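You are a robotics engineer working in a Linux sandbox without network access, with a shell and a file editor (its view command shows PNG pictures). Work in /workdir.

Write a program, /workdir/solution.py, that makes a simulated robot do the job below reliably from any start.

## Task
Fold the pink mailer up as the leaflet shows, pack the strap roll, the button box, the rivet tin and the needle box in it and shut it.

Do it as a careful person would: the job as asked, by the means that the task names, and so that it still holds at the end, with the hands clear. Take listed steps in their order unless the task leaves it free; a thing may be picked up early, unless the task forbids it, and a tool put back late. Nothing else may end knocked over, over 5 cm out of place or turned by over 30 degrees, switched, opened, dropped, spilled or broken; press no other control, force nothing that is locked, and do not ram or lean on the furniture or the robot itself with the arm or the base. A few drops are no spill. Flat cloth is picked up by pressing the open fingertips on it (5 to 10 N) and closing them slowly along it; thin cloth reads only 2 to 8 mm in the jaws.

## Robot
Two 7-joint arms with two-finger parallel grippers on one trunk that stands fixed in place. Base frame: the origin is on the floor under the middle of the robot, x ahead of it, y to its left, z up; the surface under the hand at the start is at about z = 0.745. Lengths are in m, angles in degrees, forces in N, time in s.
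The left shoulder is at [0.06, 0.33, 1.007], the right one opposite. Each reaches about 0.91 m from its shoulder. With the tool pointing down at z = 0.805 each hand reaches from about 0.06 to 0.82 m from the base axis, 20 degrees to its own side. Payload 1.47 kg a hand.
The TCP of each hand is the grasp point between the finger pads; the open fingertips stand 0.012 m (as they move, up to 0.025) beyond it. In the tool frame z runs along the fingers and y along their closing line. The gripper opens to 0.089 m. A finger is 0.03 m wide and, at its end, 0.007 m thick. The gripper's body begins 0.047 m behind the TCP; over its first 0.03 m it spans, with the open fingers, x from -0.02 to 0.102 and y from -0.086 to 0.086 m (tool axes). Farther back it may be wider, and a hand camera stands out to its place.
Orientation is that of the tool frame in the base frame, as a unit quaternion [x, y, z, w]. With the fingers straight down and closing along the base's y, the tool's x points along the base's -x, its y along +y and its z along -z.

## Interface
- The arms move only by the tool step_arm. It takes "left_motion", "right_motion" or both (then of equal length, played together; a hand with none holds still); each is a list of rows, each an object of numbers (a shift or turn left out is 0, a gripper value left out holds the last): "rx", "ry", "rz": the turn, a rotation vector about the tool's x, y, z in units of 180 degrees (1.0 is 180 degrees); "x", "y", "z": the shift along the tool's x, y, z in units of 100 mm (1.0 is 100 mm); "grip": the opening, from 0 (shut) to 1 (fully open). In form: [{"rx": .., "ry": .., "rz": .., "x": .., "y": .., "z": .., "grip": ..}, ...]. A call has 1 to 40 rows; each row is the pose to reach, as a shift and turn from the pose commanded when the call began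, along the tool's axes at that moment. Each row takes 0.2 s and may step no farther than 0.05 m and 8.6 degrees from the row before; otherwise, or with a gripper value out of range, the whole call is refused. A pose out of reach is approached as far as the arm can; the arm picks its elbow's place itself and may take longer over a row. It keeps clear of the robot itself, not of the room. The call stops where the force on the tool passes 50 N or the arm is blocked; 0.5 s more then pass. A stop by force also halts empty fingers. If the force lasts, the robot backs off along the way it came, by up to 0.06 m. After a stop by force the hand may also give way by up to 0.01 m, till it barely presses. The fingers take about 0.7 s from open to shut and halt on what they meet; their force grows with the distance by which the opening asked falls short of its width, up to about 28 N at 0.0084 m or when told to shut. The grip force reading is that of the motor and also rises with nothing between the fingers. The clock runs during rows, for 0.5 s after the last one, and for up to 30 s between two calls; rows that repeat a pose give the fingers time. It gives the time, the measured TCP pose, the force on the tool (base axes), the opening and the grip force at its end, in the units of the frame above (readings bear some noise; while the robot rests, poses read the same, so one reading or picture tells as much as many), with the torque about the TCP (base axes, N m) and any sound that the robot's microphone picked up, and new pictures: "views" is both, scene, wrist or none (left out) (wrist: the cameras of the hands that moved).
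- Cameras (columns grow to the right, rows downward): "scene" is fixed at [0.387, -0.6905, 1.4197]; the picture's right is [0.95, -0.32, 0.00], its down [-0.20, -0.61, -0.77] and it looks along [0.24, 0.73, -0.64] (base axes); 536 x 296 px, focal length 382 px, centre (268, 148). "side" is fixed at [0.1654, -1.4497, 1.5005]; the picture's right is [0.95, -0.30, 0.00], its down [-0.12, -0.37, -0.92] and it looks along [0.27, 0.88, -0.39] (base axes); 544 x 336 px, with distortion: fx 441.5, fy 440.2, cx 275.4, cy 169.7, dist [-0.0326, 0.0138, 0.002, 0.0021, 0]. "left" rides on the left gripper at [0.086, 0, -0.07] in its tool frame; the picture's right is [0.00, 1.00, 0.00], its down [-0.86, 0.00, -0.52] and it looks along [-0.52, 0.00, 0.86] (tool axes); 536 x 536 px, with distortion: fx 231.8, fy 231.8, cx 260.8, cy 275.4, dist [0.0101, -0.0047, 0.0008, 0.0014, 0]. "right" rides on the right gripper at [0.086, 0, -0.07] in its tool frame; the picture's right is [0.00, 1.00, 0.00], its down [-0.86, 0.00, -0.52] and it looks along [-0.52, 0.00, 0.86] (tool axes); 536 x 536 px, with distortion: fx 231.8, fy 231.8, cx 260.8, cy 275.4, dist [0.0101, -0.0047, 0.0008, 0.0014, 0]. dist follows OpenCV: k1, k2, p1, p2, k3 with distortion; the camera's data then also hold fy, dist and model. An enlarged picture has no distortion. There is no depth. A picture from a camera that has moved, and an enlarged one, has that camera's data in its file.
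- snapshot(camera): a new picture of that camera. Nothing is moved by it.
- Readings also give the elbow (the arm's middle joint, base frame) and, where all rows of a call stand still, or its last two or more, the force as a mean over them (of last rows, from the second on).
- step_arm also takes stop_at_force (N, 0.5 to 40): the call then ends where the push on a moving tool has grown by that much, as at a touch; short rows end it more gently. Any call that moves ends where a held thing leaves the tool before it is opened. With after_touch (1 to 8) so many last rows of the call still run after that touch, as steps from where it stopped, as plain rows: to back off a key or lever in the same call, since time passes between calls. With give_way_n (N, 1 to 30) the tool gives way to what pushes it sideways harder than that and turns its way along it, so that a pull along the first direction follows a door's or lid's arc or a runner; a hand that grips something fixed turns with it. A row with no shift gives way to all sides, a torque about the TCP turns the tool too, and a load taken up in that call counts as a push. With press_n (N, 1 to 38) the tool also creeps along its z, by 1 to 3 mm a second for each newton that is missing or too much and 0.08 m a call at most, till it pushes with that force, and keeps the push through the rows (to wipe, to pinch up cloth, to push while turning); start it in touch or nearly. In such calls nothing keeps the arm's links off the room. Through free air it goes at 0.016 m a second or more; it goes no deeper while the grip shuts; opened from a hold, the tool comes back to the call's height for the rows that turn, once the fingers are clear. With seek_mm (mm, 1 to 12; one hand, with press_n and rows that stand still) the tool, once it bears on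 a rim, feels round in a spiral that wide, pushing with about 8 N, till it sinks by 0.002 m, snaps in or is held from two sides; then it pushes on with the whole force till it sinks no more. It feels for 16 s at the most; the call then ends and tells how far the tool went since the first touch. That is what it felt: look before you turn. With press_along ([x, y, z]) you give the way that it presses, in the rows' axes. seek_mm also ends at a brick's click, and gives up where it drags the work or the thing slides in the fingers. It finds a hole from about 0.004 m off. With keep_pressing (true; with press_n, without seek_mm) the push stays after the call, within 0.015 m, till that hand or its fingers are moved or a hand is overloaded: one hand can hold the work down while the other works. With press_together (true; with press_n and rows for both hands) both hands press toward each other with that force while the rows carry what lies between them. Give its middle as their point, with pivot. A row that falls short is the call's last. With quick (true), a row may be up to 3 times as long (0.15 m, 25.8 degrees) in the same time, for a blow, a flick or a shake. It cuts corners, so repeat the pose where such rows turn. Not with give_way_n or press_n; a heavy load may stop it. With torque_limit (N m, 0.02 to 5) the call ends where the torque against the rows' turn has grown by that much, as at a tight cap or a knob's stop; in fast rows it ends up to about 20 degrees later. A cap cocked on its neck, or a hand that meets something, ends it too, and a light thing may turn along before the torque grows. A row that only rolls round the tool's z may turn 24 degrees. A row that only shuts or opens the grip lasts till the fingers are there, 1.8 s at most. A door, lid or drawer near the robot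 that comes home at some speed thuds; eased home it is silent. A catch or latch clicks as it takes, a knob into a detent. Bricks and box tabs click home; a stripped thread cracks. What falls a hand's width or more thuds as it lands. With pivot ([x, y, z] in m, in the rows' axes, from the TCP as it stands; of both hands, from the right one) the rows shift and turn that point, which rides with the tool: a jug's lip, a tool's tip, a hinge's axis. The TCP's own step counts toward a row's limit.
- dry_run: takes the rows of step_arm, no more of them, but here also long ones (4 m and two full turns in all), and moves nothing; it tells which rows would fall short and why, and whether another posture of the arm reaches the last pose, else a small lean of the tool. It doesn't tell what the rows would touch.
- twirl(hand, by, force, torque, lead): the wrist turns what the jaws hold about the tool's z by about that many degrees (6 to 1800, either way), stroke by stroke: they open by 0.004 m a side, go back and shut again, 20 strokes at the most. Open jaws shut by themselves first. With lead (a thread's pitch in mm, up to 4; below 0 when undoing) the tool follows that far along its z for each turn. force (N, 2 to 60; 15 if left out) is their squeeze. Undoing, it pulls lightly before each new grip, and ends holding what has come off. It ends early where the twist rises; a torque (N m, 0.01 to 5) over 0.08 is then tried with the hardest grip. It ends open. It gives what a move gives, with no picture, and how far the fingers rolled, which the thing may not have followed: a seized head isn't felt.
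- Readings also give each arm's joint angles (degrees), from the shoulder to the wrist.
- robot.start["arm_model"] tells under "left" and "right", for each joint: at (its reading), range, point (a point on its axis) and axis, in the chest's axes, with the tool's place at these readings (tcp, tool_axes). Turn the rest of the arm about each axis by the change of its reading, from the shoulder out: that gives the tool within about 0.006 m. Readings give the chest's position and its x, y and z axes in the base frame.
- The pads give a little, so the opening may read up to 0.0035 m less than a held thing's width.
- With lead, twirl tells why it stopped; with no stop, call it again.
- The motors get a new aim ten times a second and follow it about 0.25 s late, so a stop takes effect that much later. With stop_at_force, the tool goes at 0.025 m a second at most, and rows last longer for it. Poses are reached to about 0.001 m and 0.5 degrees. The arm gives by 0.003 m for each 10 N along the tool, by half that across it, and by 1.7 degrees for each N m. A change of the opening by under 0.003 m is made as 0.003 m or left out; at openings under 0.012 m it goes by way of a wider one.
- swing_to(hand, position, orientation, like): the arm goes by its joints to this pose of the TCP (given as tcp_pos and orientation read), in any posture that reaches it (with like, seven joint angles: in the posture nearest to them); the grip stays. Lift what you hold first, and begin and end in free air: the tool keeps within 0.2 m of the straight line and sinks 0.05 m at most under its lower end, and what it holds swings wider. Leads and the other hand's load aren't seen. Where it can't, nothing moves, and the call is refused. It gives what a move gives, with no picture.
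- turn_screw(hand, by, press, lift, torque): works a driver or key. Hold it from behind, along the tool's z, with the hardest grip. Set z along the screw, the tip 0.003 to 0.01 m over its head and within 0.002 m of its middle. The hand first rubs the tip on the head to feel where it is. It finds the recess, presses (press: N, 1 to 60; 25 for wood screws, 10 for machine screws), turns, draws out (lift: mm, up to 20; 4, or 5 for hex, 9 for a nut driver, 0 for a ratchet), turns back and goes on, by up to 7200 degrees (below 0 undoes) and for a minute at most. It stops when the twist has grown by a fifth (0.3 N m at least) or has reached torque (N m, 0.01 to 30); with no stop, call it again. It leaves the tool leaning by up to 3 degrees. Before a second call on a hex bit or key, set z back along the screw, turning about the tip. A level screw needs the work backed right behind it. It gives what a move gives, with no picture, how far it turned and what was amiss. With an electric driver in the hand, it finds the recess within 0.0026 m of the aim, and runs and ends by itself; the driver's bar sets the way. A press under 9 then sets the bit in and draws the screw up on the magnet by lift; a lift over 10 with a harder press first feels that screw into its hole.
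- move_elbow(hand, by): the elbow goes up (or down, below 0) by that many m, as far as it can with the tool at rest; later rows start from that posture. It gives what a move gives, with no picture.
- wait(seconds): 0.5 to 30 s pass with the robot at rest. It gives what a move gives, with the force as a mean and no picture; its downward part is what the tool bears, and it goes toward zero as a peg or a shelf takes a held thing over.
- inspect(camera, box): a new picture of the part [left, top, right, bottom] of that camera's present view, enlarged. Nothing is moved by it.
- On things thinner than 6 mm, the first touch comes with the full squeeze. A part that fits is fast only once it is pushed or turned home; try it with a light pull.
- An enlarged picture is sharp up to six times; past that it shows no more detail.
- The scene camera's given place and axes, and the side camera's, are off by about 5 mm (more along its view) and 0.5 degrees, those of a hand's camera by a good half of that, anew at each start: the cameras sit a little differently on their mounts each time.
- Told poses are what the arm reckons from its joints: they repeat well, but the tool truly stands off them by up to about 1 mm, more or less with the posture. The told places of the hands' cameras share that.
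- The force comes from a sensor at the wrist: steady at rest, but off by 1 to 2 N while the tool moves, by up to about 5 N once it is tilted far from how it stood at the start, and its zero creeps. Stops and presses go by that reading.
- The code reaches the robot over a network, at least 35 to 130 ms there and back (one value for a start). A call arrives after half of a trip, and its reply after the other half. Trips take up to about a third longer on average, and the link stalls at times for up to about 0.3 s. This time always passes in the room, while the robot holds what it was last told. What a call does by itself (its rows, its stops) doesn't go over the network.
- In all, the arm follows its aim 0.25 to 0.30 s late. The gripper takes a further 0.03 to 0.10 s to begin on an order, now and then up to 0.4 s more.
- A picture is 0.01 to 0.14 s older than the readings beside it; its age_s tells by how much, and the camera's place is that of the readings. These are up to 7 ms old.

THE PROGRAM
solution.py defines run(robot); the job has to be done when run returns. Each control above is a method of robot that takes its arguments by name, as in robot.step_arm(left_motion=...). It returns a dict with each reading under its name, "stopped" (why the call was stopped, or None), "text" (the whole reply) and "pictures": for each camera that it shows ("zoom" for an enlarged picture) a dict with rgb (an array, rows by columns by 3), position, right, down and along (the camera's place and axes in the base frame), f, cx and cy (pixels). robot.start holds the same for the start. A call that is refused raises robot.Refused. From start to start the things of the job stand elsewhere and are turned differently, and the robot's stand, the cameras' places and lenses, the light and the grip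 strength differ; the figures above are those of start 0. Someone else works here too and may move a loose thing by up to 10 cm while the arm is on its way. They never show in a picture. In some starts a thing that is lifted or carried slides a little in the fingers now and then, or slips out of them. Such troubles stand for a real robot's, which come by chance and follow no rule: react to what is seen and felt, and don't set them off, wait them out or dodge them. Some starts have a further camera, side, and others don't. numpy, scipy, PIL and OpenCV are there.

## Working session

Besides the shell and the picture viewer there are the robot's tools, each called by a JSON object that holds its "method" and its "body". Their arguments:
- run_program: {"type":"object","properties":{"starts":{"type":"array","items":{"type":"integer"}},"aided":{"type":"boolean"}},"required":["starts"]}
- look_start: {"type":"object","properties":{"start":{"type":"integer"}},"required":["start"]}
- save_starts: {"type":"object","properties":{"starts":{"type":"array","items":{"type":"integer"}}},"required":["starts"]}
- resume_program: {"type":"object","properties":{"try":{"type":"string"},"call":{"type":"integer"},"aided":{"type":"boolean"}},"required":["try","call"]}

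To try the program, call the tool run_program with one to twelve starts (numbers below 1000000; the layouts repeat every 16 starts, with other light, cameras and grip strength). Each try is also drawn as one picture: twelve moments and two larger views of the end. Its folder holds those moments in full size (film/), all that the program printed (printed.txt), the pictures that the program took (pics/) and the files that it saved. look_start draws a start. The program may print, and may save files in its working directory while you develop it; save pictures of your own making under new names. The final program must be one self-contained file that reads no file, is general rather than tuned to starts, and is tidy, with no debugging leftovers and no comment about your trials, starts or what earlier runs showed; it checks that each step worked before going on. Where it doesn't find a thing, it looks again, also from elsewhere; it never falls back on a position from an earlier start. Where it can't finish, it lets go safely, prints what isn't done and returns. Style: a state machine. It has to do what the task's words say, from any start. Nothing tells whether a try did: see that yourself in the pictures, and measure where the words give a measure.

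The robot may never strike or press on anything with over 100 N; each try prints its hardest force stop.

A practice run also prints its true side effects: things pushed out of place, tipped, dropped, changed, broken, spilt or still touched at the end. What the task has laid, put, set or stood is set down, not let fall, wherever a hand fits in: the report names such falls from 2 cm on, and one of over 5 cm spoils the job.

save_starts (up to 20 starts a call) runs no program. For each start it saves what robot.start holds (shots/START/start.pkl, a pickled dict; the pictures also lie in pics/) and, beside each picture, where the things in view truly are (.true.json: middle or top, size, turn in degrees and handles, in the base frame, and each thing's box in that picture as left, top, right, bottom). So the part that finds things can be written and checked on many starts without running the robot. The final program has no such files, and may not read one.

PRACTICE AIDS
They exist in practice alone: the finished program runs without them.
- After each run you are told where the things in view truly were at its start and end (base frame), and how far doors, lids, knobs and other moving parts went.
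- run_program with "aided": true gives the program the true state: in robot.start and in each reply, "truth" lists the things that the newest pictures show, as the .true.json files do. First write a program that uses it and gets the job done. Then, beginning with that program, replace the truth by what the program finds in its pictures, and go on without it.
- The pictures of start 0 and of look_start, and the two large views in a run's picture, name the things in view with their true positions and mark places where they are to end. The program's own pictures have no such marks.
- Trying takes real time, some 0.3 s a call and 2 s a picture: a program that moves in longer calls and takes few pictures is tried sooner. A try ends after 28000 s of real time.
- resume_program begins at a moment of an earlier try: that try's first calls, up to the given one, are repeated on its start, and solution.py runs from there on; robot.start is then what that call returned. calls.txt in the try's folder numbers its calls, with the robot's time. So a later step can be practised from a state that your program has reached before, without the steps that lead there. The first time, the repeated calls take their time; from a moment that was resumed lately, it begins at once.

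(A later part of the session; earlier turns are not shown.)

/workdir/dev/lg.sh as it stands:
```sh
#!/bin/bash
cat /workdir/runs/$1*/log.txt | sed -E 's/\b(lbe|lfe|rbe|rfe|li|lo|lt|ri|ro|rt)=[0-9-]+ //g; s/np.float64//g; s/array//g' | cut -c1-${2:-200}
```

```bash
cd /workdir; dev/lg.sh 061_start25 150 | sed -n 1,32p; echo; cat runs/061_start21/log.txt | cut -c1-150 | sed -n 1,22p
```

```text
== survey 0.0
6 SEEN 522.9 30.0 y-29.1  mis 0.01 |  | 522 32 746 y-29 t0 | L 0.3 0.1 0.0 R 0.0 -0.3 -0.2 
9 SEEN 521.7 31.3 y-29.4  mis 0.01 |  | 522 32 746 y-29 t0 | L 0.1 -0.2 0.1 R 0.3 0.1 -0.3 
12 SEEN 523.0 31.4 y-29.3  mis 0.00 |  | 522 32 746 y-29 t0 | L 0.1 -0.2 0.0 R 0.1 -0.1 -0.2 
12 SEEN 523.2 30.2 y-29.3  mis 0.00 |  | 522 32 746 y-29 t0 | L 0.1 -0.2 0.0 R 0.1 -0.1 -0.2 
12 mounts [-0.2, 0.1, 0.1, -1.4, -1.0, 1.6, -1.3, -0.1, -0.1, -0.2, 2.8, -1.7, 0.8, -0.8] |  | 522 32 746 y-29 t0 | L 0.1 -0.2 0.0 R 0.1 -0.1 -0.2 
12 goal [495.          15.22695853 745.        ] 351.0 |  | 522 32 746 y-29 t0 | L 0.1 -0.2 0.0 R 0.1 -0.1 -0.2 
== front_wall 11.6
20 doubt [('front', 1, 1)] 49 49 |  | 522 32 746 y-29 t0 | L 0.1 0.1 -0.2 R 0.3 1.3 -0.2 
20 SEEN 522.5 32.2 y-29.3 f=1 mis 0.00 |  | 522 32 746 y-29 t0 | L 0.1 0.1 -0.2 R 0.3 1.3 -0.2 
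24 level 0.2 |  | 522 32 746 y-29 t0 | L -0.5 1.0 5.4 R 0.2 1.3 -0.2 
34 edge [ 1.7  0.6 -1.3][-11.2   0.2   4.7] |  | 523 34 746 y-29 t0 | L -9.7 5.7 4.7 R 5.9 -4.2 24.4 
38 doubt [('front', 7, 10)] 112 129 |  | 529 31 746 y-29 t0 | L 0.1 0.2 -0.2 R 1.0 0.3 3.2 stopped in row 3 (left hand): the held thing left the tool;
38 SEEN 528.5 29.6 y-29.5 f=7 mis 0.01 |  | 529 31 746 y-29 t0 | L 0.1 0.2 -0.2 R 1.0 0.3 3.2 
43 edge [14.7  0.3 -0.5][-4.8  0.8  4.9] |  | 541 25 746 y-30 t0 | L -3.8 3.1 4.9 R 1.1 0.8 3.4 
43 TROUBLE the front wall's edge was not felt |  | 541 25 746 y-30 t0 | L -3.8 3.1 4.9 R 1.1 0.8 3.4 
== recover 42.7
62 doubt [('front', 0, 60)] 232 756 |  | 541 24 746 y-30 t0 | L 0.2 -0.2 -0.4 R 0.1 0.0 -0.1 
62 SEEN 541.1 23.1 y-29.5 f=-0 mis 0.00 |  | 541 24 746 y-30 t0 | L 0.2 -0.2 -0.4 R 0.1 0.0 -0.1 
== front_wall 62.0
66 SEEN 541.0 24.0 y-29.6 f=0 mis 0.00 |  | 541 24 746 y-30 t0 | L 0.3 0.1 -0.3 R -0.1 1.1 0.4 
70 level 0.1 |  | 541 24 746 y-30 t0 | L -0.7 1.0 5.0 R -0.3 1.0 0.0 
80 edge [ 1.   0.  -1.1][-11.3  -0.1   4.9] |  | 541 26 746 y-30 t0 | L -9.9 5.5 4.9 R 6.3 -3.6 24.4 
84 doubt [('front', 6, 10)] 135 163 |  | 546 24 746 y-30 t0 | L 0.0 0.0 0.2 R -0.5 0.3 3.6 stopped in row 3 (left hand): the held thing left the tool;
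84 SEEN 545.2 22.8 y-29.8 f=6 mis 0.01 |  | 546 24 746 y-30 t0 | L 0.0 0.0 0.2 R -0.5 0.3 3.6 
89 edge [11.1  0.5 -0.4][-5.3  0.6  6.9] |  | 555 19 746 y-30 t0 | L -4.3 3.1 6.9 R 0.6 0.2 3.7 
92 doubt [('front', 8, 12)] 142 141 |  | 561 16 746 y-30 t0 | L 0.1 0.0 -0.3 R 0.4 0.1 3.9 
92 SEEN 560.3 14.8 y-30.2 f=8 mis 0.01 |  | 561 16 746 y-30 t0 | L 0.1 0.0 -0.3 R 0.4 0.1 3.9 
97 edge [ 9.9  0.2 -0.5][-4.9  0.   5.2] |  | 569 12 746 y-30 t0 | L -4.2 2.5 5.2 R 0.9 0.0 3.9 
97 TROUBLE the front wall's edge was not felt |  | 569 12 746 y-30 t0 | L -4.2 2.5 5.2 R 0.9 0.0 3.9 
== recover 97.0
115 doubt [('front', 0, 61)] 224 732 |  | 568 11 747 y-30 t0 | L 0.2 -0.1 0.0 R -0.1 0.0 -0.2 

== survey 0.0
12 SEEN 587.2 14.5 y-2.0  mis 0.07 |  | 588 14 746 y-2 t0 | L 0.0 0.0 0.1 R -0.2 0.1 0.3 
14 SEEN 586.9 13.2 y-2.1  mis 0.19 |  | 588 14 746 y-2 t0 | L -0.1 -0.1 0.0 R -0.5 0.7 -0.1 
18 SEEN 586.0 13.8 y-2.3  mis 0.08 |  | 588 14 746 y-2 t0 | L 0.1 -0.1 0.0 R -0.4 0.1 0.1 
18 SEEN 585.7 14.6 y-1.9  mis 0.08 |  | 588 14 746 y-2 t0 | L 0.1 -0.1 0.0 R -0.4 0.1 0.1 
18 mounts [-0.2, 0.1, -0.4, 0.1, -2.2, 1.4, -1.2, 0.4, 0.1, 0.2, -1.3, -0.4, 3.1, -1.2] |  | 588 14 746 y-2 t0 | L 0.1 -0.1 0.0 R -0.4 0.1 0.1 
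18 goal [495.          17.64994996 745.        ] 399.0 |  | 588 14 746 y-2 t0 | L 0.1 -0.1 0.0 R -0.4 0.1 0.1 
== front_wall 17.7
25 doubt [('front', 33, 41)] 25507 25231 |  | 588 14 746 y-2 t0 | L 0.2 0.1 0.0 R -0.7 0.5 -0.2 
25 SEEN 573.0 -0.8 y-6.5 f=33 mis 0.42 |  | 588 14 746 y-2 t0 | L 0.2 0.1 0.0 R -0.7 0.5 -0.2 
25 TROUBLE the mailer does not look as it should |  | 588 14 746 y-2 t0 | L 0.2 0.1 0.0 R -0.7 0.5 -0.2 
== recover 24.7
40 doubt [('front', 0, 0)] 756 756 |  | 588 14 746 y-2 t0 | L -0.2 -0.1 -0.3 R -0.4 0.3 -0.4 
40 SEEN 586.7 14.6 y-2.3 f=0 mis 0.02 |  | 588 14 746 y-2 t0 | L -0.2 -0.1 -0.3 R -0.4 0.3 -0.4 
== front_wall 40.0
45 SEEN 577.5 6.3 y-5.7 f=23 mis 0.10 |  | 588 14 746 y-2 t0 | L 0.1 -0.2 0.0 R 0.1 0.1 -0.3 
48 level -0.3 |  | 588 14 746 y-2 t0 | L -0.8 0.8 4.5 R -0.5 0.0 0.0 
62 TROUBLE the front wall is not between the pads |  | 588 14 746 y-2 t0 | L -1.0 0.9 -0.1 R 6.3 -1.8 24.9 
== recover 61.6
75 doubt [('front', 71, -3)] 41766 40454 |  | 580 10 747 y-2 t0 | L -0.1 0.1 0.0 R -0.6 0.2 0.0 
75 SEEN 577.7 7.6 y-2.1 f=71 mis 0.34 |  | 580 10 747 y-2 t0 | L -0.1 0.1 0.0 R -0.6 0.2 0.0 
75 TROUBLE the mailer does not look as it should |  | 580 10 747 y-2 t0 | L -0.1 0.1 0.0 R -0.6 0.2 0.0 
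```

```bash
cd /workdir; cat dev/spy2.py; python3 - <<'EOF'
import pickle,numpy as np
def load(r):
    f=open(f'runs/{r}/spy.pkl','rb'); L=[]
    while True:
        try: L.append(pickle.load(f))
        except EOFError: return L
for r,t0,t1 in(('061_start2',22,37),('060_start2',22,38),('061_start25',24,39),('061_start26',21,36),('061_start8',21,38)):
    print(r)
    for e in load(r):
        if t0<=e['t']<=t1 and e['name']=='step_arm':
            print('  %.1f'%e['t'],e['where'][0],[k[0] for k in e['k'] if 'motion' in k],len(next(v for k,v in e['k'].items() if 'motion' in k)),e['f'],(e['stopped'] or '')[:150])
EOF
```

```text
import sys; sys.path.insert(0,'/workdir/dev')
from spy import *
t0,t1=(float(x) for x in sys.argv[2:4]) if len(sys.argv)>3 else (0,1e9); hs=sys.argv[4] if len(sys.argv)>4 else 'lr'
for c in load(sys.argv[1]):
    for i,h in enumerate(K):
        if h[0] in hs and t0<=c['t']<=t1 and (c['k'].get(h+'_motion') or c['k'].get('hand')==h):
            q1=np.radians(c['q'][i]); P=K[h].fk(q1)[2]
            print('%.1f %s %-11s %-10s n=%2d sw %4.0f ey %.0f'%(c['t'],h[0],c['where'][0],c['name'],len(c['k'].get(h+'_motion',[])),swivel(h,q1),1000*abs(P[2:4,1]).max()),np.degrees(q1).round().astype(int).tolist(),np.round(c['f'][i]).astype(int).tolist(),(c['stopped'] or '')[:40])
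061_start2
  22.4 feel_table ['l'] 1 [[-0.9, 1.8, 6.1], [0.4, 0.1, -0.3]] 
  24.0 press_floor ['r'] 5 [[-0.2, -0.1, 1.2], [0.3, 0.0, 0.0]] stopped in row 5 (right hand): the force on the tool changed by as much as was asked; the commanded pose now lies on the row's line, as far along as t
  25.8 press_floor ['r'] 6 [[0.2, 0.0, 1.1], [2.4, -6.1, 18.4]] 
  26.8 press_floor ['r'] 2 [[0.2, 0.0, 1.1], [3.7, -4.9, 21.8]] 
  27.6 press_floor ['r'] 1 [[0.0, -0.1, 1.1], [4.8, -4.3, 25.6]] 
  28.4 press_floor ['r'] 1 [[0.0, -0.1, 0.8], [6.0, -2.5, 24.8]] 
  30.8 lift_edge ['l'] 9 [[-11.8, 2.6, 6.0], [6.5, -2.1, 24.5]] 
  31.8 lift_edge ['l'] 5 [[-1.7, 0.5, 2.6], [-0.7, -0.9, 2.9]] stopped in row 3 (left hand): the held thing left the tool; the commanded pose is now the measured one
  33.0 lift_edge ['l'] 3 [[-0.3, 0.1, 0.3], [1.1, -0.2, 3.0]] 
  34.7 lift_edge ['l'] 5 [[0.2, 0.0, 0.3], [0.7, -0.6, 3.2]] 
  36.6 front_wall ['l'] 4 [[-0.6, 1.5, 5.7], [0.8, -0.2, 2.8]] 
060_start2
  22.1 feel_table ['l'] 4 [[0.3, 0.0, 2.8], [0.4, 0.1, -0.2]] 
  22.9 feel_table ['l'] 1 [[0.3, 0.1, 1.0], [0.3, 0.1, -0.1]] 
  24.6 press_floor ['r'] 5 [[0.1, 0.0, 0.8], [-0.1, -0.3, 0.6]] stopped in row 5 (right hand): the force on the tool changed by as much as was asked; the commanded pose now lies on the row's line, as far along as t
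  26.4 press_floor ['r'] 6 [[0.2, 0.0, 0.4], [1.6, -6.1, 18.7]] 
  27.4 press_floor ['r'] 2 [[0.1, 0.2, 0.5], [5.1, -4.2, 21.3]] 
  28.2 press_floor ['r'] 1 [[0.2, 0.4, 0.4], [5.6, -3.8, 24.1]] 
  29.0 press_floor ['r'] 1 [[0.4, 0.0, 0.5], [6.1, -2.9, 25.3]] 
  31.4 lift_edge ['l'] 9 [[-10.9, 1.5, 3.2], [6.3, -2.7, 25.1]] 
  33.0 lift_edge ['l'] 5 [[-11.5, 1.3, -0.4], [6.3, -2.7, 25.1]] 
  34.8 lift_edge ['l'] 6 [[-12.5, 5.0, 1.0], [6.4, -2.7, 25.0]] 
  37.1 lift_edge ['l'] 6 [[-10.6, 0.0, 7.4], [6.4, -2.5, 25.1]] 
061_start25
  24.5 feel_table ['l'] 1 [[-1.0, 1.0, 4.4], [0.3, 1.4, -0.1]] 
  26.2 press_floor ['r'] 5 [[0.3, 0.2, 0.7], [0.1, 0.9, 0.6]] stopped in row 5 (right hand): the force on the tool changed by as much as was asked; the commanded pose now lies on the row's line, as far along as t
  28.1 press_floor ['r'] 6 [[0.5, 0.2, 0.4], [0.0, -6.0, 16.5]] 
  29.2 press_floor ['r'] 2 [[0.2, 0.0, 0.2], [2.6, -5.8, 21.0]] 
  30.3 press_floor ['r'] 2 [[0.1, -0.1, 0.3], [4.9, -4.8, 22.5]] 
  31.2 press_floor ['r'] 1 [[0.2, 0.0, 0.3], [5.3, -4.1, 24.7]] 
  33.8 lift_edge ['l'] 9 [[-9.7, 5.7, 4.7], [5.9, -4.2, 24.4]] 
  34.9 lift_edge ['l'] 5 [[-1.5, 1.5, 1.9], [-0.4, 0.4, 3.0]] stopped in row 3 (left hand): the held thing left the tool; the commanded pose is now the measured one
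  36.2 lift_edge ['l'] 3 [[0.0, 0.1, 0.0], [1.1, 0.6, 3.0]] 
  38.1 lift_edge ['l'] 5 [[0.1, 0.2, -0.2], [1.0, 0.3, 3.2]] 
061_start26
  21.6 feel_table ['l'] 1 [[-1.1, 2.3, 7.1], [-0.1, 0.3, 0.1]] 
  23.1 press_floor ['r'] 5 [[0.4, 0.9, 2.1], [0.0, -0.3, 0.8]] stopped in row 5 (right hand): the force on the tool changed by as much as was asked; the commanded pose now lies on the row's line, as far along as t
  24.9 press_floor ['r'] 6 [[0.4, 0.2, 2.2], [2.5, -4.5, 20.3]] 
  25.9 press_floor ['r'] 2 [[0.5, 0.1, 1.9], [5.6, -3.3, 22.5]] 
  26.7 press_floor ['r'] 1 [[0.3, 0.3, 1.7], [5.7, -1.6, 25.2]] 
  27.6 press_floor ['r'] 1 [[0.2, 0.3, 2.0], [5.3, -2.3, 27.7]] 
  30.0 lift_edge ['l'] 9 [[-10.3, -0.7, 3.9], [5.4, -2.1, 27.2]] 
  31.1 lift_edge ['l'] 5 [[-1.6, 0.6, 2.2], [-0.8, -1.2, 3.5]] stopped in row 3 (left hand): the held thing left the tool; the commanded pose is now the measured one
  32.3 lift_edge ['l'] 3 [[-0.2, -0.1, -0.1], [-0.3, -1.1, 4.8]] 
  33.8 lift_edge ['l'] 4 [[0.1, 0.1, -0.2], [-0.1, -1.1, 4.7]] 
  35.7 front_wall ['l'] 4 [[-0.1, 1.6, 3.7], [-0.1, -0.7, 4.5]] 
061_start8
  21.4 feel_table ['l'] 4 [[0.0, 0.4, 3.2], [-0.4, 0.4, 0.1]] 
  22.2 feel_table ['l'] 1 [[0.0, 0.6, 3.3], [-0.2, 0.2, -0.1]] 
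  23.9 press_floor ['r'] 5 [[-0.1, -0.2, 0.6], [-0.4, -0.2, 0.2]] stopped in row 5 (right hand): the force on the tool changed by as much as was asked; the commanded pose now lies on the row's line, as far along as t
  25.6 press_floor ['r'] 6 [[0.1, 0.0, 0.0], [3.3, -3.6, 19.2]] 
  26.6 press_floor ['r'] 2 [[0.0, 0.0, 0.5], [4.7, -3.7, 23.5]] 
  27.4 press_floor ['r'] 1 [[0.1, 0.1, 0.3], [6.4, -2.4, 24.4]] 
  28.2 press_floor ['r'] 1 [[0.1, 0.1, 0.5], [5.7, -2.9, 26.6]] 
  30.6 lift_edge ['l'] 9 [[-11.3, 3.0, 4.5], [5.9, -2.7, 25.9]] 
  32.2 lift_edge ['l'] 5 [[-11.0, 3.8, -0.8], [5.8, -2.8, 25.9]] 
  34.0 lift_edge ['l'] 6 [[-11.5, 2.6, 0.2], [6.0, -2.7, 25.9]] 
  36.3 lift_edge ['l'] 6 [[-10.1, 1.3, 7.1], [6.0, -2.3, 25.9]] 
  38.0 lift_edge ['l'] 3 [[0.1, 0.2, 0.0], [6.0, -1.1, 25.9]] 
```

```bash
cd /workdir; ls runs/061_start21 | head -40; python3 dev/mont.py 2>&1 | tail -1; cat dev/mont.py
```

```text
calls.txt
film
film.png
fit01_left.jpg
fit01_right.jpg
fit02_left.jpg
fit02_right.jpg
fit03_left.jpg
fit03_right.jpg
fit04_left.jpg
fit04_right.jpg
fit05_left.jpg
fit06_left.jpg
fit06_right.jpg
fit07_left.jpg
fit08_left.jpg
fit08_right.jpg
fit09_left.jpg
fit09_right.jpg
fit10_right.jpg
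fit11_left.jpg
fit11_right.jpg
fit12_right.jpg
fit13_left.jpg
fit13_right.jpg
fit14_left.jpg
fit14_right.jpg
fit15_left.jpg
fit15_right.jpg
log.txt
pics
printed.txt
solution.py
spy.pkl
state_done.txt
state_front_wall.txt
state_front_wall2.txt
state_front_wall3.txt
state_give_up.txt
state_place.txt
IndexError: list index out of range
import sys,cv2,numpy as np
# mont.py cols width [r] files...
a=sys.argv[1:]; c=int(a[0]); w=int(a[1]); a=a[2:]
rot=a[0]=='r'
if rot:a=a[1:]
ims=[]
for f in a:
    i=cv2.imread(f)
    if rot:i=i[::-1,::-1].copy()
    i=cv2.resize(i,(w,int(i.shape[0]*w/i.shape[1])),interpolation=cv2.INTER_CUBIC if w>i.shape[1] else cv2.INTER_AREA)
    cv2.putText(i,f.split('/')[-1][:-4],(3,14),0,.5,(0,255,255),1); ims.append(i)
rows=[]
for k in range(0,len(ims),c):
    r=ims[k:k+c]; h=max(i.shape[0] for i in r)
    o=np.zeros((h,w*c,3),np.uint8)
    for j,i in enumerate(r):o[:i.shape[0],j*w:(j+1)*w]=i
    rows.append(o)
cv2.imwrite('/tmp/m.png',np.vstack(rows))
```

```bash
cd /workdir/runs/061_start21; python3 ../../dev/mont.py 3 480 fit02_left.jpg fit02_right.jpg fit04_left.jpg fit04_right.jpg fit05_left.jpg fit07_left.jpg
```

```text
(no output)
```

View /tmp/m.png

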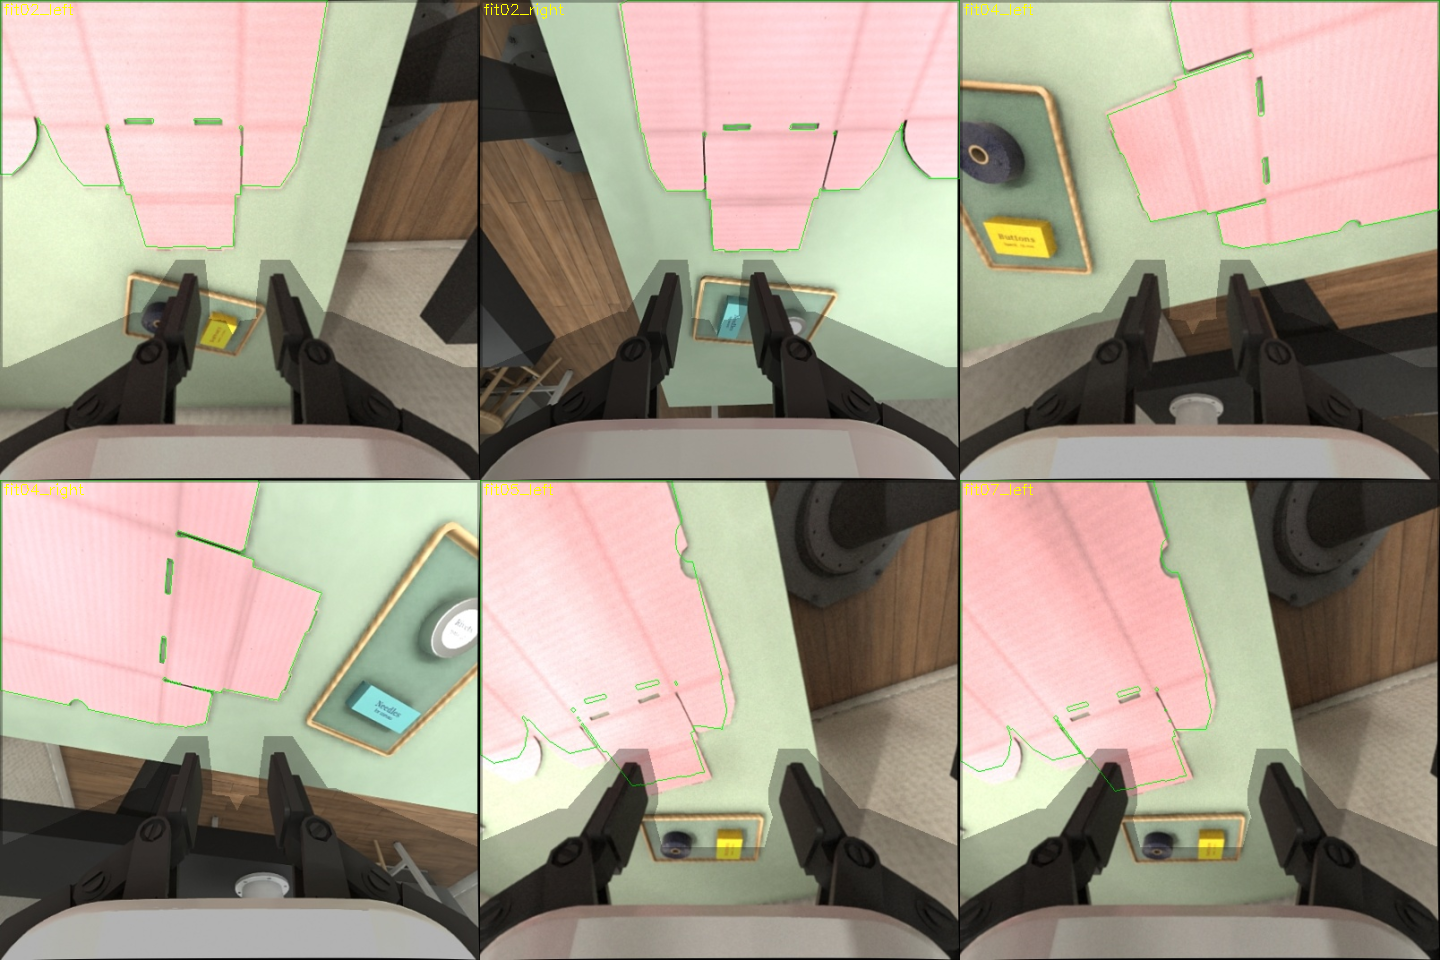

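```bash
cd /workdir/runs/061_start21; ls pics | head -30 | tr '\n' ' '; python3 - <<'EOF'
import cv2,glob,numpy as np
fs=sorted(glob.glob('pics/*left.png'))
f=fs[5] if len(fs)>5 else fs[-1]
for f in fs[2:7]:
    im=cv2.blur(cv2.imread(f),(5,5))[...,::-1]; print(f)
    print('  pink', [tuple(int(v) for v in im[150,x]) for x in range(10,240,28)])
    print('  table',[tuple(int(v) for v in im[325,x]) for x in range(10,120,25)],[tuple(int(v) for v in im[250,x]) for x in (290,310)])
EOF
```

```text
000_left.json 000_left.png 000_right.json 000_right.png 000_scene.json 000_scene.png 000_side.json 000_side.png 001_left.json 001_left.png 002_right.json 002_right.png 006_left.json 006_left.png 007_right.json 007_right.png 012_left.json 012_left.png 013_right.json 013_right.png 018_left.json 018_left.png 019_right.json 019_right.png 021_left.json 021_left.png 022_right.json 022_right.png 025_left.json 025_left.png pics/006_left.png
  pink [(185, 197, 165), (184, 196, 164), (187, 201, 168), (191, 203, 171), (196, 207, 176), (200, 213, 179), (203, 216, 182), (204, 218, 184), (203, 217, 181)]
  table [(233, 249, 212), (233, 248, 210), (231, 246, 208), (244, 235, 214), (254, 214, 214)] [(208, 219, 185), (207, 219, 185)]
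pics/012_left.png
  pink [(244, 179, 179), (246, 182, 182), (250, 186, 186), (241, 179, 178), (244, 180, 180), (247, 183, 183), (248, 186, 185), (249, 185, 184), (250, 188, 188)]
  table [(207, 221, 186), (205, 220, 183), (211, 224, 188), (206, 219, 183), (199, 212, 177)] [(254, 194, 194), (197, 207, 177)]
pics/018_left.png
  pink [(255, 202, 202), (245, 189, 188), (254, 207, 207), (254, 214, 215), (254, 213, 213), (254, 210, 209), (255, 213, 212), (254, 210, 210), (254, 200, 198)]
  table [(226, 241, 202), (224, 237, 200), (215, 229, 192), (253, 205, 205), (254, 211, 210)] [(254, 215, 212), (254, 211, 208)]
pics/021_left.png
  pink [(254, 235, 236), (244, 224, 223), (254, 225, 225), (255, 226, 225), (214, 176, 174), (254, 219, 218), (254, 221, 219), (254, 213, 213), (255, 209, 207)]
  table [(226, 240, 200), (223, 236, 198), (226, 238, 201), (222, 235, 198), (215, 228, 192)] [(210, 223, 187), (206, 220, 184)]
pics/025_left.png
  pink [(78, 76, 82), (67, 66, 70), (111, 129, 107), (128, 149, 122), (146, 153, 127), (191, 203, 169), (253, 187, 185), (254, 196, 194), (253, 201, 200)]
  table [(170, 182, 150), (179, 191, 158), (183, 195, 163), (185, 198, 165), (186, 200, 166)] [(249, 200, 196), (253, 197, 195)]
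```

{"method": "save_starts", "body": {"starts": [100,101,102,103,104,105,106,107,108,109,110,111,112,113,114,115,116,117,118,119]}}

```text
shots/100: start.pkl, pics/000_scene.true.json, pics/000_right.true.json, pics/000_left.true.json, pics/000_side.true.json
shots/101: start.pkl, pics/000_scene.true.json, pics/000_right.true.json, pics/000_left.true.json, pics/000_side.true.json
shots/102: start.pkl, pics/000_scene.true.json, pics/000_right.true.json, pics/000_left.true.json, pics/000_side.true.json
shots/103: start.pkl, pics/000_scene.true.json, pics/000_right.true.json, pics/000_left.true.json, pics/000_side.true.json
shots/104: start.pkl, pics/000_scene.true.json, pics/000_right.true.json, pics/000_left.true.json, pics/000_side.true.json
shots/105: start.pkl, pics/000_scene.true.json, pics/000_right.true.json, pics/000_left.true.json, pics/000_side.true.json
shots/106: start.pkl, pics/000_scene.true.json, pics/000_right.true.json, pics/000_left.true.json, pics/000_side.true.json
shots/107: start.pkl, pics/000_scene.true.json, pics/000_right.true.json, pics/000_left.true.json, pics/000_side.true.json
shots/108: start.pkl, pics/000_scene.true.json, pics/000_right.true.json, pics/000_left.true.json, pics/000_side.true.json
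shots/109: start.pkl, pics/000_scene.true.json, pics/000_right.true.json, pics/000_left.true.json, pics/000_side.true.json
shots/110: start.pkl, pics/000_scene.true.json, pics/000_right.true.json, pics/000_left.true.json, pics/000_side.true.json
shots/111: start.pkl, pics/000_scene.true.json, pics/000_right.true.json, pics/000_left.true.json, pics/000_side.true.json
shots/112: start.pkl, pics/000_scene.true.json, pics/000_right.true.json, pics/000_left.true.json, pics/000_side.true.json
shots/113: start.pkl, pics/000_scene.true.json, pics/000_right.true.json, pics/000_left.true.json, pics/000_side.true.json
shots/114: start.pkl, pics/000_scene.true.json, pics/000_right.true.json, pics/000_left.true.json, pics/000_side.true.json
shots/115: start.pkl, pics/000_scene.true.json, pics/000_right.true.json, pics/000_left.true.json, pics/000_side.true.json
shots/116: start.pkl, pics/000_scene.true.json, pics/000_right.true.json, pics/000_left.true.json, pics/000_side.true.json
shots/117: start.pkl, pics/000_scene.true.json, pics/000_right.true.json, pics/000_left.true.json, pics/000_side.true.json
shots/118: start.pkl, pics/000_scene.true.json, pics/000_right.true.json, pics/000_left.true.json, pics/000_side.true.json
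shots/119: start.pkl, pics/000_scene.true.json, pics/000_right.true.json, pics/000_left.true.json, pics/000_side.true.json
```

```bash
cd /workdir; python3 - <<'EOF'
import cv2,numpy as np
ims=[]
for i in list(range(100,120))+[21]*0:
    for h in('left','right'):
        im=cv2.imread(f'shots/{i}/pics/000_{h}.png')[:400]; 
        c=cv2.blur(im,(5,5)); 
        t=cv2.resize(im,(200,150),interpolation=cv2.INTER_AREA); cv2.putText(t,f'{i}{h[0]} {(c[...,2]>251).mean():.2f}',(2,145),0,.45,(0,255,255),1); ims.append(t)
cv2.imwrite('/tmp/m.png',np.vstack([np.hstack(ims[k:k+8]) for k in range(0,40,8)]))
EOF
```

```text
(no output)
```

View /tmp/m.png

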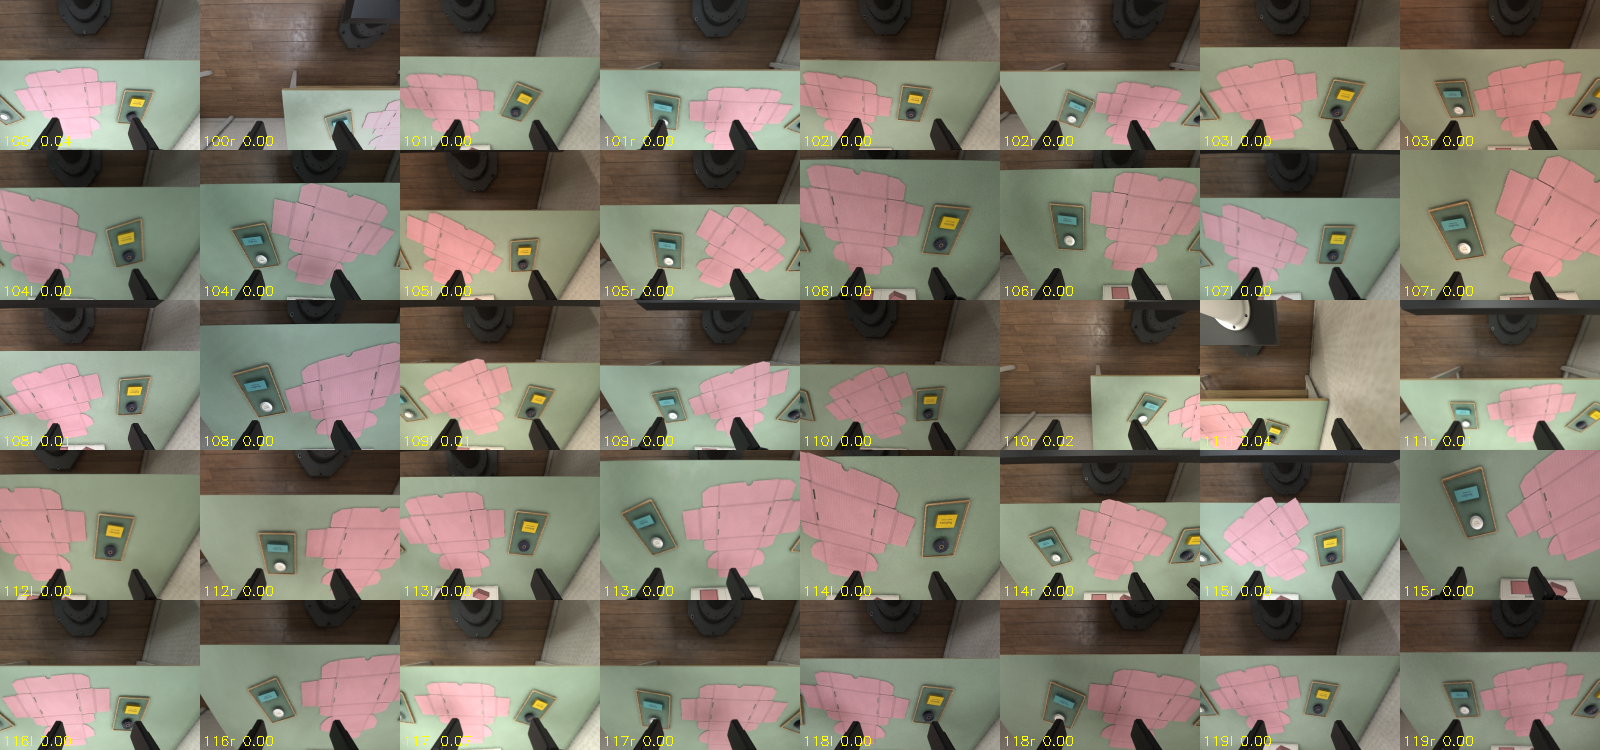

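{"method": "save_starts", "body": {"starts": [120,121,122,123,124,125,126,127,128,129,130,131,132,133,134,135,136,137,138,139]}}

```text
shots/120: start.pkl, pics/000_scene.true.json, pics/000_right.true.json, pics/000_left.true.json, pics/000_side.true.json
shots/121: start.pkl, pics/000_scene.true.json, pics/000_right.true.json, pics/000_left.true.json, pics/000_side.true.json
shots/122: start.pkl, pics/000_scene.true.json, pics/000_right.true.json, pics/000_left.true.json, pics/000_side.true.json
shots/123: start.pkl, pics/000_scene.true.json, pics/000_right.true.json, pics/000_left.true.json, pics/000_side.true.json
shots/124: start.pkl, pics/000_scene.true.json, pics/000_right.true.json, pics/000_left.true.json, pics/000_side.true.json
shots/125: start.pkl, pics/000_scene.true.json, pics/000_right.true.json, pics/000_left.true.json, pics/000_side.true.json
shots/126: start.pkl, pics/000_scene.true.json, pics/000_right.true.json, pics/000_left.true.json, pics/000_side.true.json
shots/127: start.pkl, pics/000_scene.true.json, pics/000_right.true.json, pics/000_left.true.json, pics/000_side.true.json
shots/128: start.pkl, pics/000_scene.true.json, pics/000_right.true.json, pics/000_left.true.json, pics/000_side.true.json
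shots/129: start.pkl, pics/000_scene.true.json, pics/000_right.true.json, pics/000_left.true.json, pics/000_side.true.json
shots/130: start.pkl, pics/000_scene.true.json, pics/000_right.true.json, pics/000_left.true.json, pics/000_side.true.json
shots/131: start.pkl, pics/000_scene.true.json, pics/000_right.true.json, pics/000_left.true.json, pics/000_side.true.json
shots/132: start.pkl, pics/000_scene.true.json, pics/000_right.true.json, pics/000_left.true.json, pics/000_side.true.json
shots/133: start.pkl, pics/000_scene.true.json, pics/000_right.true.json, pics/000_left.true.json, pics/000_side.true.json
shots/134: start.pkl, pics/000_scene.true.json, pics/000_right.true.json, pics/000_left.true.json, pics/000_side.true.json
shots/135: start.pkl, pics/000_scene.true.json, pics/000_right.true.json, pics/000_left.true.json, pics/000_side.true.json
shots/136: start.pkl, pics/000_scene.true.json, pics/000_right.true.json, pics/000_left.true.json, pics/000_side.true.json
shots/137: start.pkl, pics/000_scene.true.json, pics/000_right.true.json, pics/000_left.true.json, pics/000_side.true.json
shots/138: start.pkl, pics/000_scene.true.json, pics/000_right.true.json, pics/000_left.true.json, pics/000_side.true.json
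shots/139: start.pkl, pics/000_scene.true.json, pics/000_right.true.json, pics/000_left.true.json, pics/000_side.true.json
```

{"method": "save_starts", "body": {"starts": [140,141,142,143,144,145,146,147,148,149,150,151,152,153,154,155,156,157,158,21]}}

```text
shots/140: start.pkl, pics/000_scene.true.json, pics/000_right.true.json, pics/000_left.true.json, pics/000_side.true.json
shots/141: start.pkl, pics/000_scene.true.json, pics/000_right.true.json, pics/000_left.true.json, pics/000_side.true.json
shots/142: start.pkl, pics/000_scene.true.json, pics/000_right.true.json, pics/000_left.true.json, pics/000_side.true.json
shots/143: start.pkl, pics/000_scene.true.json, pics/000_right.true.json, pics/000_left.true.json, pics/000_side.true.json
shots/144: start.pkl, pics/000_scene.true.json, pics/000_right.true.json, pics/000_left.true.json, pics/000_side.true.json
shots/145: start.pkl, pics/000_scene.true.json, pics/000_right.true.json, pics/000_left.true.json, pics/000_side.true.json
shots/146: start.pkl, pics/000_scene.true.json, pics/000_right.true.json, pics/000_left.true.json, pics/000_side.true.json
shots/147: start.pkl, pics/000_scene.true.json, pics/000_right.true.json, pics/000_left.true.json, pics/000_side.true.json
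shots/148: start.pkl, pics/000_scene.true.json, pics/000_right.true.json, pics/000_left.true.json, pics/000_side.true.json
shots/149: start.pkl, pics/000_scene.true.json, pics/000_right.true.json, pics/000_left.true.json, pics/000_side.true.json
shots/150: start.pkl, pics/000_scene.true.json, pics/000_right.true.json, pics/000_left.true.json, pics/000_side.true.json
shots/151: start.pkl, pics/000_scene.true.json, pics/000_right.true.json, pics/000_left.true.json, pics/000_side.true.json
shots/152: start.pkl, pics/000_scene.true.json, pics/000_right.true.json, pics/000_left.true.json, pics/000_side.true.json
shots/153: start.pkl, pics/000_scene.true.json, pics/000_right.true.json, pics/000_left.true.json, pics/000_side.true.json
shots/154: start.pkl, pics/000_scene.true.json, pics/000_right.true.json, pics/000_left.true.json, pics/000_side.true.json
shots/155: start.pkl, pics/000_scene.true.json, pics/000_right.true.json, pics/000_left.true.json, pics/000_side.true.json
shots/156: start.pkl, pics/000_scene.true.json, pics/000_right.true.json, pics/000_left.true.json, pics/000_side.true.json
shots/157: start.pkl, pics/000_scene.true.json, pics/000_right.true.json, pics/000_left.true.json, pics/000_side.true.json
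shots/158: start.pkl, pics/000_scene.true.json, pics/000_right.true.json, pics/000_left.true.json, pics/000_side.true.json
shots/21: start.pkl, pics/000_scene.true.json, pics/000_right.true.json, pics/000_left.true.json, pics/000_side.true.json
```

```bash
cd /workdir; for s in 1 29; do echo == $s; dev/lg.sh 061_start$s 170 | awk '/== wings/{p=1} /== tuck/{p=0} p' | cut -c1-170 | head -14; done
```

```text
== 1
== wings 469.4
473 SEEN 457.0 10.5 y3.0 b=-30 f=91 mis 0.06 | f=89 | 460 13 746 y3 t0 | L 0.4 0.1 0.0 R -0.1 -0.1 0.9 
478 SEEN 453.8 9.0 y2.4 b=-45 f=91 mis 0.06 | b=89 f=89 | 457 12 748 y3 t1 | L 1.1 -0.2 2.7 R 0.1 0.2 0.9 
489 wing over w 11.6 | f=89 rw=165 | 458 14 747 y3 t0 | L -1.2 2.4 8.9 R 0.2 -1.9 1.2 
493 doubt [('right wing', 74, 46)] 4589 4182 | b=90 f=89 rw=94 | 457 12 747 y3 t0 | L -0.1 0.9 7.3 R 0.2 -0.3 1.1 
493 SEEN 460.2 9.1 y3.4 b=-33 f=87 rw=74 mis 0.09 | b=90 f=89 rw=94 | 457 12 747 y3 t0 | L -0.1 0.9 7.3 R 0.2 -0.3 1.1 
493 TROUBLE a wing is not folded | b=90 f=89 rw=94 | 457 12 747 y3 t0 | L -0.1 0.9 7.3 R 0.2 -0.3 1.1 
== recover 492.9
509 doubt [('front', 90, 89), ('back', -26, 90), ('right wing', 74, 105)] 3973 407 | rw=94 | 457 12 746 y3 t0 | L 0.2 -0.1 0.2 R 0.0 -0.2 1.0 
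509 SEEN 456.4 11.4 y3.3 b=90 f=89 rw=105 mis 0.01 | rw=94 | 457 12 746 y3 t0 | L 0.2 -0.1 0.2 R 0.0 -0.2 1.0 
== wings 509.4
515 SEEN 455.6 9.4 y3.4 b=89 f=89 rw=116 mis 0.00 | f=89 rw=94 | 457 12 746 y3 t0 | L 0.3 0.3 0.2 R 0.1 0.0 0.9 
520 SEEN 452.4 10.0 y4.2 b=90 f=89 rw=118 mis 0.00 | b=90 f=89 rw=94 | 455 13 747 y3 t1 | L 0.6 -0.1 2.2 R -0.1 0.0 1.0 
532 wing over w 10.8 | f=88 rw=167 | 455 14 747 y4 t0 | L -0.5 1.1 8.5 R -0.3 -1.3 1.6 
== 29
== wings 445.6
450 SEEN 478.6 -70.0 y5.5 b=10 f=90 mis 0.11 | f=89 | 481 -70 746 y6 t0 | L -0.2 0.7 0.1 R 0.1 0.4 0.1 
454 SEEN 476.8 -70.1 y5.2 b=-14 f=90 mis 0.10 | b=89 f=89 | 479 -70 747 y6 t1 | L 0.0 1.4 2.7 R -0.1 0.3 0.1 
466 wing over w 11.8 | f=89 rw=167 | 480 -70 747 y6 t0 | L -1.4 4.0 5.9 R 0.2 -1.2 0.1 stopped in row 21 (right hand): the held thing left the tool; the commanded pose is
470 doubt [('right wing', 93, 8)] 2681 2600 | b=91 f=89 rw=97 | 480 -71 747 y6 t0 | L -0.6 1.6 4.3 R 0.2 0.2 0.0 
470 SEEN 478.3 -71.5 y6.7 b=-4 f=90 rw=93 mis 0.05 | b=91 f=89 rw=97 | 480 -71 747 y6 t0 | L -0.6 1.6 4.3 R 0.2 0.2 0.0 
477 SEEN 478.2 -70.6 y4.7 b=-12 f=89 mis 0.04 | f=89 rw=97 | 479 -71 746 y6 t0 | L -0.7 0.2 -0.2 R -0.3 0.3 0.1 
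481 SEEN 476.5 -71.8 y4.6 b=-34 f=89 mis 0.03 | b=91 f=89 rw=97 | 478 -72 747 y5 t1 | L -0.7 0.3 -0.1 R -0.2 -0.8 2.4 
492 wing over w 12.2 | f=89 lw=166 | 480 -73 747 y4 t1 | L 0.0 3.4 -0.8 R -0.9 -1.3 7.7 
498 doubt [('left wing', 53, 15)] 4172 3752 | b=90 f=88 lw=94 rw=97 | 479 -72 747 y5 t0 | L -0.2 0.2 -0.2 R 0.5 0.4 6.7 
498 SEEN 481.3 -73.2 y4.5 b=-28 f=87 lw=53 mis 0.07 | b=90 f=88 lw=94 rw=97 | 479 -72 747 y5 t0 | L -0.2 0.2 -0.2 R 0.5 0.4 6.7 
498 TROUBLE a wing is not folded | b=90 f=88 lw=94 rw=97 | 479 -72 747 y5 t0 | L -0.2 0.2 -0.2 R 0.5 0.4 6.7 
== recover 497.5
514 doubt [('front', 88, 89), ('back', -12, 89), ('left wing', 53, 112)] 2248 243 | lw=94 rw=97 | 479 -72 746 y5 t0 | L -0.3 0.1 0.1 R 0.3 0.8 -0.4 
```

```bash
cd /workdir; grep SEEN runs/061_start1/log.txt | awk '$1>200' | cut -c1-130 | sed -E 's/\| L.*//' | head -24; python3 - <<'EOF'
import sys,cv2,numpy as np,glob
sys.path.insert(0,'dev')
rows=[]
for i in [21]+list(range(0,16))+list(range(100,159)):
    r=[]
    for h in('left','right'):
        im=cv2.imread(f'shots/{i}/pics/000_{h}.png')[...,::-1].astype(np.float32)
        l=np.log(cv2.blur(im,(7,7))+6); c=np.dstack([l[...,0]-l[...,1],l[...,2]-l[...,1],l[...,1]])
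        p=c[:420:3,::3].reshape(-1,3); p=p[p[:,2]>np.percentile(p[:,2],90)-.6]; m=p[:,0]+p[:,1]; t=np.median(p[m<np.percentile(m,8)+.06],axis=0)
        r+=[np.exp(t[2])-6,t[0],t[1]]
    rows.append([i]+r)
R=np.array(rows)
for k,n in((1,'Lbright'),(4,'Rbright'),(2,'Lred'),(5,'Rred'),(3,'Lblue'),(6,'Rblue')):
    o=R[np.argsort(R[:,k])]; f='%d:%.0f' if k in(1,4) else '%d:%.2f'
    print(n,*[f%(r[0],r[k]) for r in o[:4]],'...',*[f%(r[0],r[k]) for r in o[-6:]])
print(R[0])
EOF
```

```text
223 SEEN 457.7 11.0 y3.3 b=69 f=88 lbe=85 lfe=90 rbe=78 rfe=88 mis 0.00 | b=68 f=88 lfe=90 rbe=80 rfe=88 | 458 11 747 y4 t0 
226 SEEN 457.0 12.1 y3.0 b=70 f=88 lbe=86 lfe=91 rbe=78 rfe=88 mis 0.00 | b=68 f=88 lfe=90 rbe=80 rfe=88 | 458 11 746 y4 t0 
238 SEEN 457.4 10.9 y3.3 b=71 f=88 lbe=85 lfe=91 lo=43 rbe=77 rfe=88 mis 0.00 | b=70 f=88 lfe=90 lo=43 rbe=80 rfe=88 | 458 11 747 
244 SEEN 458.0 7.8 y3.9 b=73 f=77 lbe=85 lfe=91 lo=43 rbe=80 rfe=89 mis 0.00 | f=78 lbe=86 lfe=90 lo=42 rfe=88 | 460 12 746 y4 t0 
250 SEEN 455.2 7.2 y4.3 b=73 f=89 lbe=85 lfe=91 lo=43 rbe=80 rfe=90 mis 0.00 | b=72 f=88 lbe=86 lfe=90 lo=42 rfe=88 | 457 11 747 y
262 SEEN 457.4 9.5 y3.4 b=76 f=89 lbe=86 lfe=91 lo=43 rbe=79 rfe=90 ro=43 mis 0.00 | b=73 f=88 lbe=86 lfe=90 lo=42 rfe=88 ro=43 | 
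266 SEEN 456.1 8.5 y4.1 b=75 f=88 lbe=86 lfe=91 lo=43 rbe=80 rfe=89 ro=43 mis 0.00 | b=73 f=88 lbe=86 lfe=90 lo=42 rfe=88 ro=42 | 
296 SEEN 458.1 9.7 y4.3 b=77 f=88 lbe=86 lfe=91 lo=43 mis 0.01 | b=88 f=88 lbe=86 lfe=90 lo=42 rfe=90 ro=90 rt=88 | 457 12 747 y4 
302 SEEN 457.0 13.4 y3.7 b=63 f=88 lbe=88 lfe=92 lo=43 mis 0.03 | f=88 rfe=90 ri=91 ro=90 rt=88 | 457 12 746 y4 t0 
306 SEEN 458.2 12.9 y3.3 b=63 f=88 lbe=88 lfe=92 lo=43 mis 0.02 | b=88 f=89 rbe=90 rfe=90 ri=91 ro=90 rt=88 | 458 11 747 y3 t0 
332 SEEN 459.0 12.8 y2.4 b=71 f=87 mis 0.01 | b=89 f=88 lfe=90 lt=94 rbe=90 rfe=90 ri=91 ro=90 rt=88 | 458 12 747 y3 t0 
351 SEEN 457.5 8.9 y2.9 b=56 f=88 mis 0.04 | lfe=90 li=86 lo=90 rbe=90 rfe=90 ri=91 ro=90 rt=88 | 458 12 746 y3 t0 
381 SEEN 458.1 12.5 y3.6 b=36 f=88 mis 0.05 | lbe=90 lfe=90 li=86 lo=90 lt=94 rfe=90 rt=88 | 458 12 746 y3 t0 
415 SEEN 458.0 9.3 y2.9 b=20 f=89 mis 0.07 | lfe=90 li=86 lo=90 rbe=90 rfe=90 ri=91 ro=90 rt=88 | 459 13 746 y3 t0 
445 SEEN 459.2 13.1 y3.4 b=10 f=89 mis 0.10 | lbe=90 lfe=90 li=86 lo=90 lt=94 rfe=90 rt=88 | 459 12 746 y3 t0 
469 SEEN 457.7 11.7 y3.2 b=-13 f=90 mis 0.10 | lfe=90 li=86 lo=90 lt=94 rfe=90 ri=91 ro=90 rt=88 | 460 13 746 y3 t0 
473 SEEN 457.0 10.5 y3.0 b=-30 f=91 mis 0.06 | f=89 lbe=90 lfe=90 li=86 lo=90 lt=94 rt=88 | 460 13 746 y3 t0 
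478 SEEN 453.8 9.0 y2.4 b=-45 f=91 mis 0.06 | b=89 f=89 lbe=90 lfe=90 li=86 lo=90 lt=94 rfe=90 rt=88 | 457 12 748 y3 t1 
493 SEEN 460.2 9.1 y3.4 b=-33 f=87 rw=74 mis 0.09 | b=90 f=89 lbe=90 lfe=90 li=86 lo=90 lt=93 rw=94 rt=88 | 457 12 747 y3 t0 
509 SEEN 456.4 11.4 y3.3 b=90 f=89 rw=105 mis 0.01 | lfe=90 li=86 lo=90 lt=93 rfe=90 ri=92 rw=94 ro=90 rt=88 | 457 12 746 y3 t0 | 
515 SEEN 455.6 9.4 y3.4 b=89 f=89 rw=116 mis 0.00 | f=89 lbe=90 lfe=90 li=86 lo=90 lt=93 rw=94 rt=88 | 457 12 746 y3 t0 
520 SEEN 452.4 10.0 y4.2 b=90 f=89 rw=118 mis 0.00 | b=90 f=89 lbe=90 lfe=90 li=86 lo=90 lt=93 rw=94 rt=88 | 455 13 747 y3 t1 
538 SEEN 453.1 10.2 y5.0 b=90 f=90 rw=97 mis 0.02 | b=90 f=89 lbe=90 lfe=90 li=86 lo=90 lt=93 rw=99 rt=88 | 455 13 747 y4 t0 
545 SEEN 453.4 13.4 y2.8 b=90 f=90 mis 0.01 | f=89 lt=93 rbe=90 rfe=90 ri=92 rw=99 ro=90 rt=88 | 455 13 746 y4 t0 
Lbright 154:103 2:120 110:122 145:124 ... 128:194 0:197 117:203 6:206 153:207 21:208
Rbright 145:118 154:120 135:124 146:125 ... 130:195 111:197 14:198 127:206 21:210 153:213
Lred 5:-0.18 0:-0.17 1:-0.15 121:-0.15 ... 150:-0.04 131:-0.04 13:-0.02 158:-0.02 105:-0.01 145:-0.00
Rred 141:-0.17 104:-0.15 1:-0.15 158:-0.15 ... 150:-0.04 124:-0.03 137:-0.03 107:-0.02 11:0.00 103:0.03
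Lblue 145:-0.23 146:-0.22 6:-0.22 2:-0.21 ... 10:-0.10 108:-0.10 100:-0.09 5:-0.08 121:-0.07 0:-0.07
Rblue 12:-0.22 138:-0.22 103:-0.21 107:-0.21 ... 127:-0.09 141:-0.09 121:-0.08 108:-0.08 100:-0.07 133:-0.04
[ 2.10000000e+01  2.07602066e+02 -6.05943203e-02 -1.70940638e-01
  2.10346954e+02 -9.86444950e-02 -1.45780087e-01]
```

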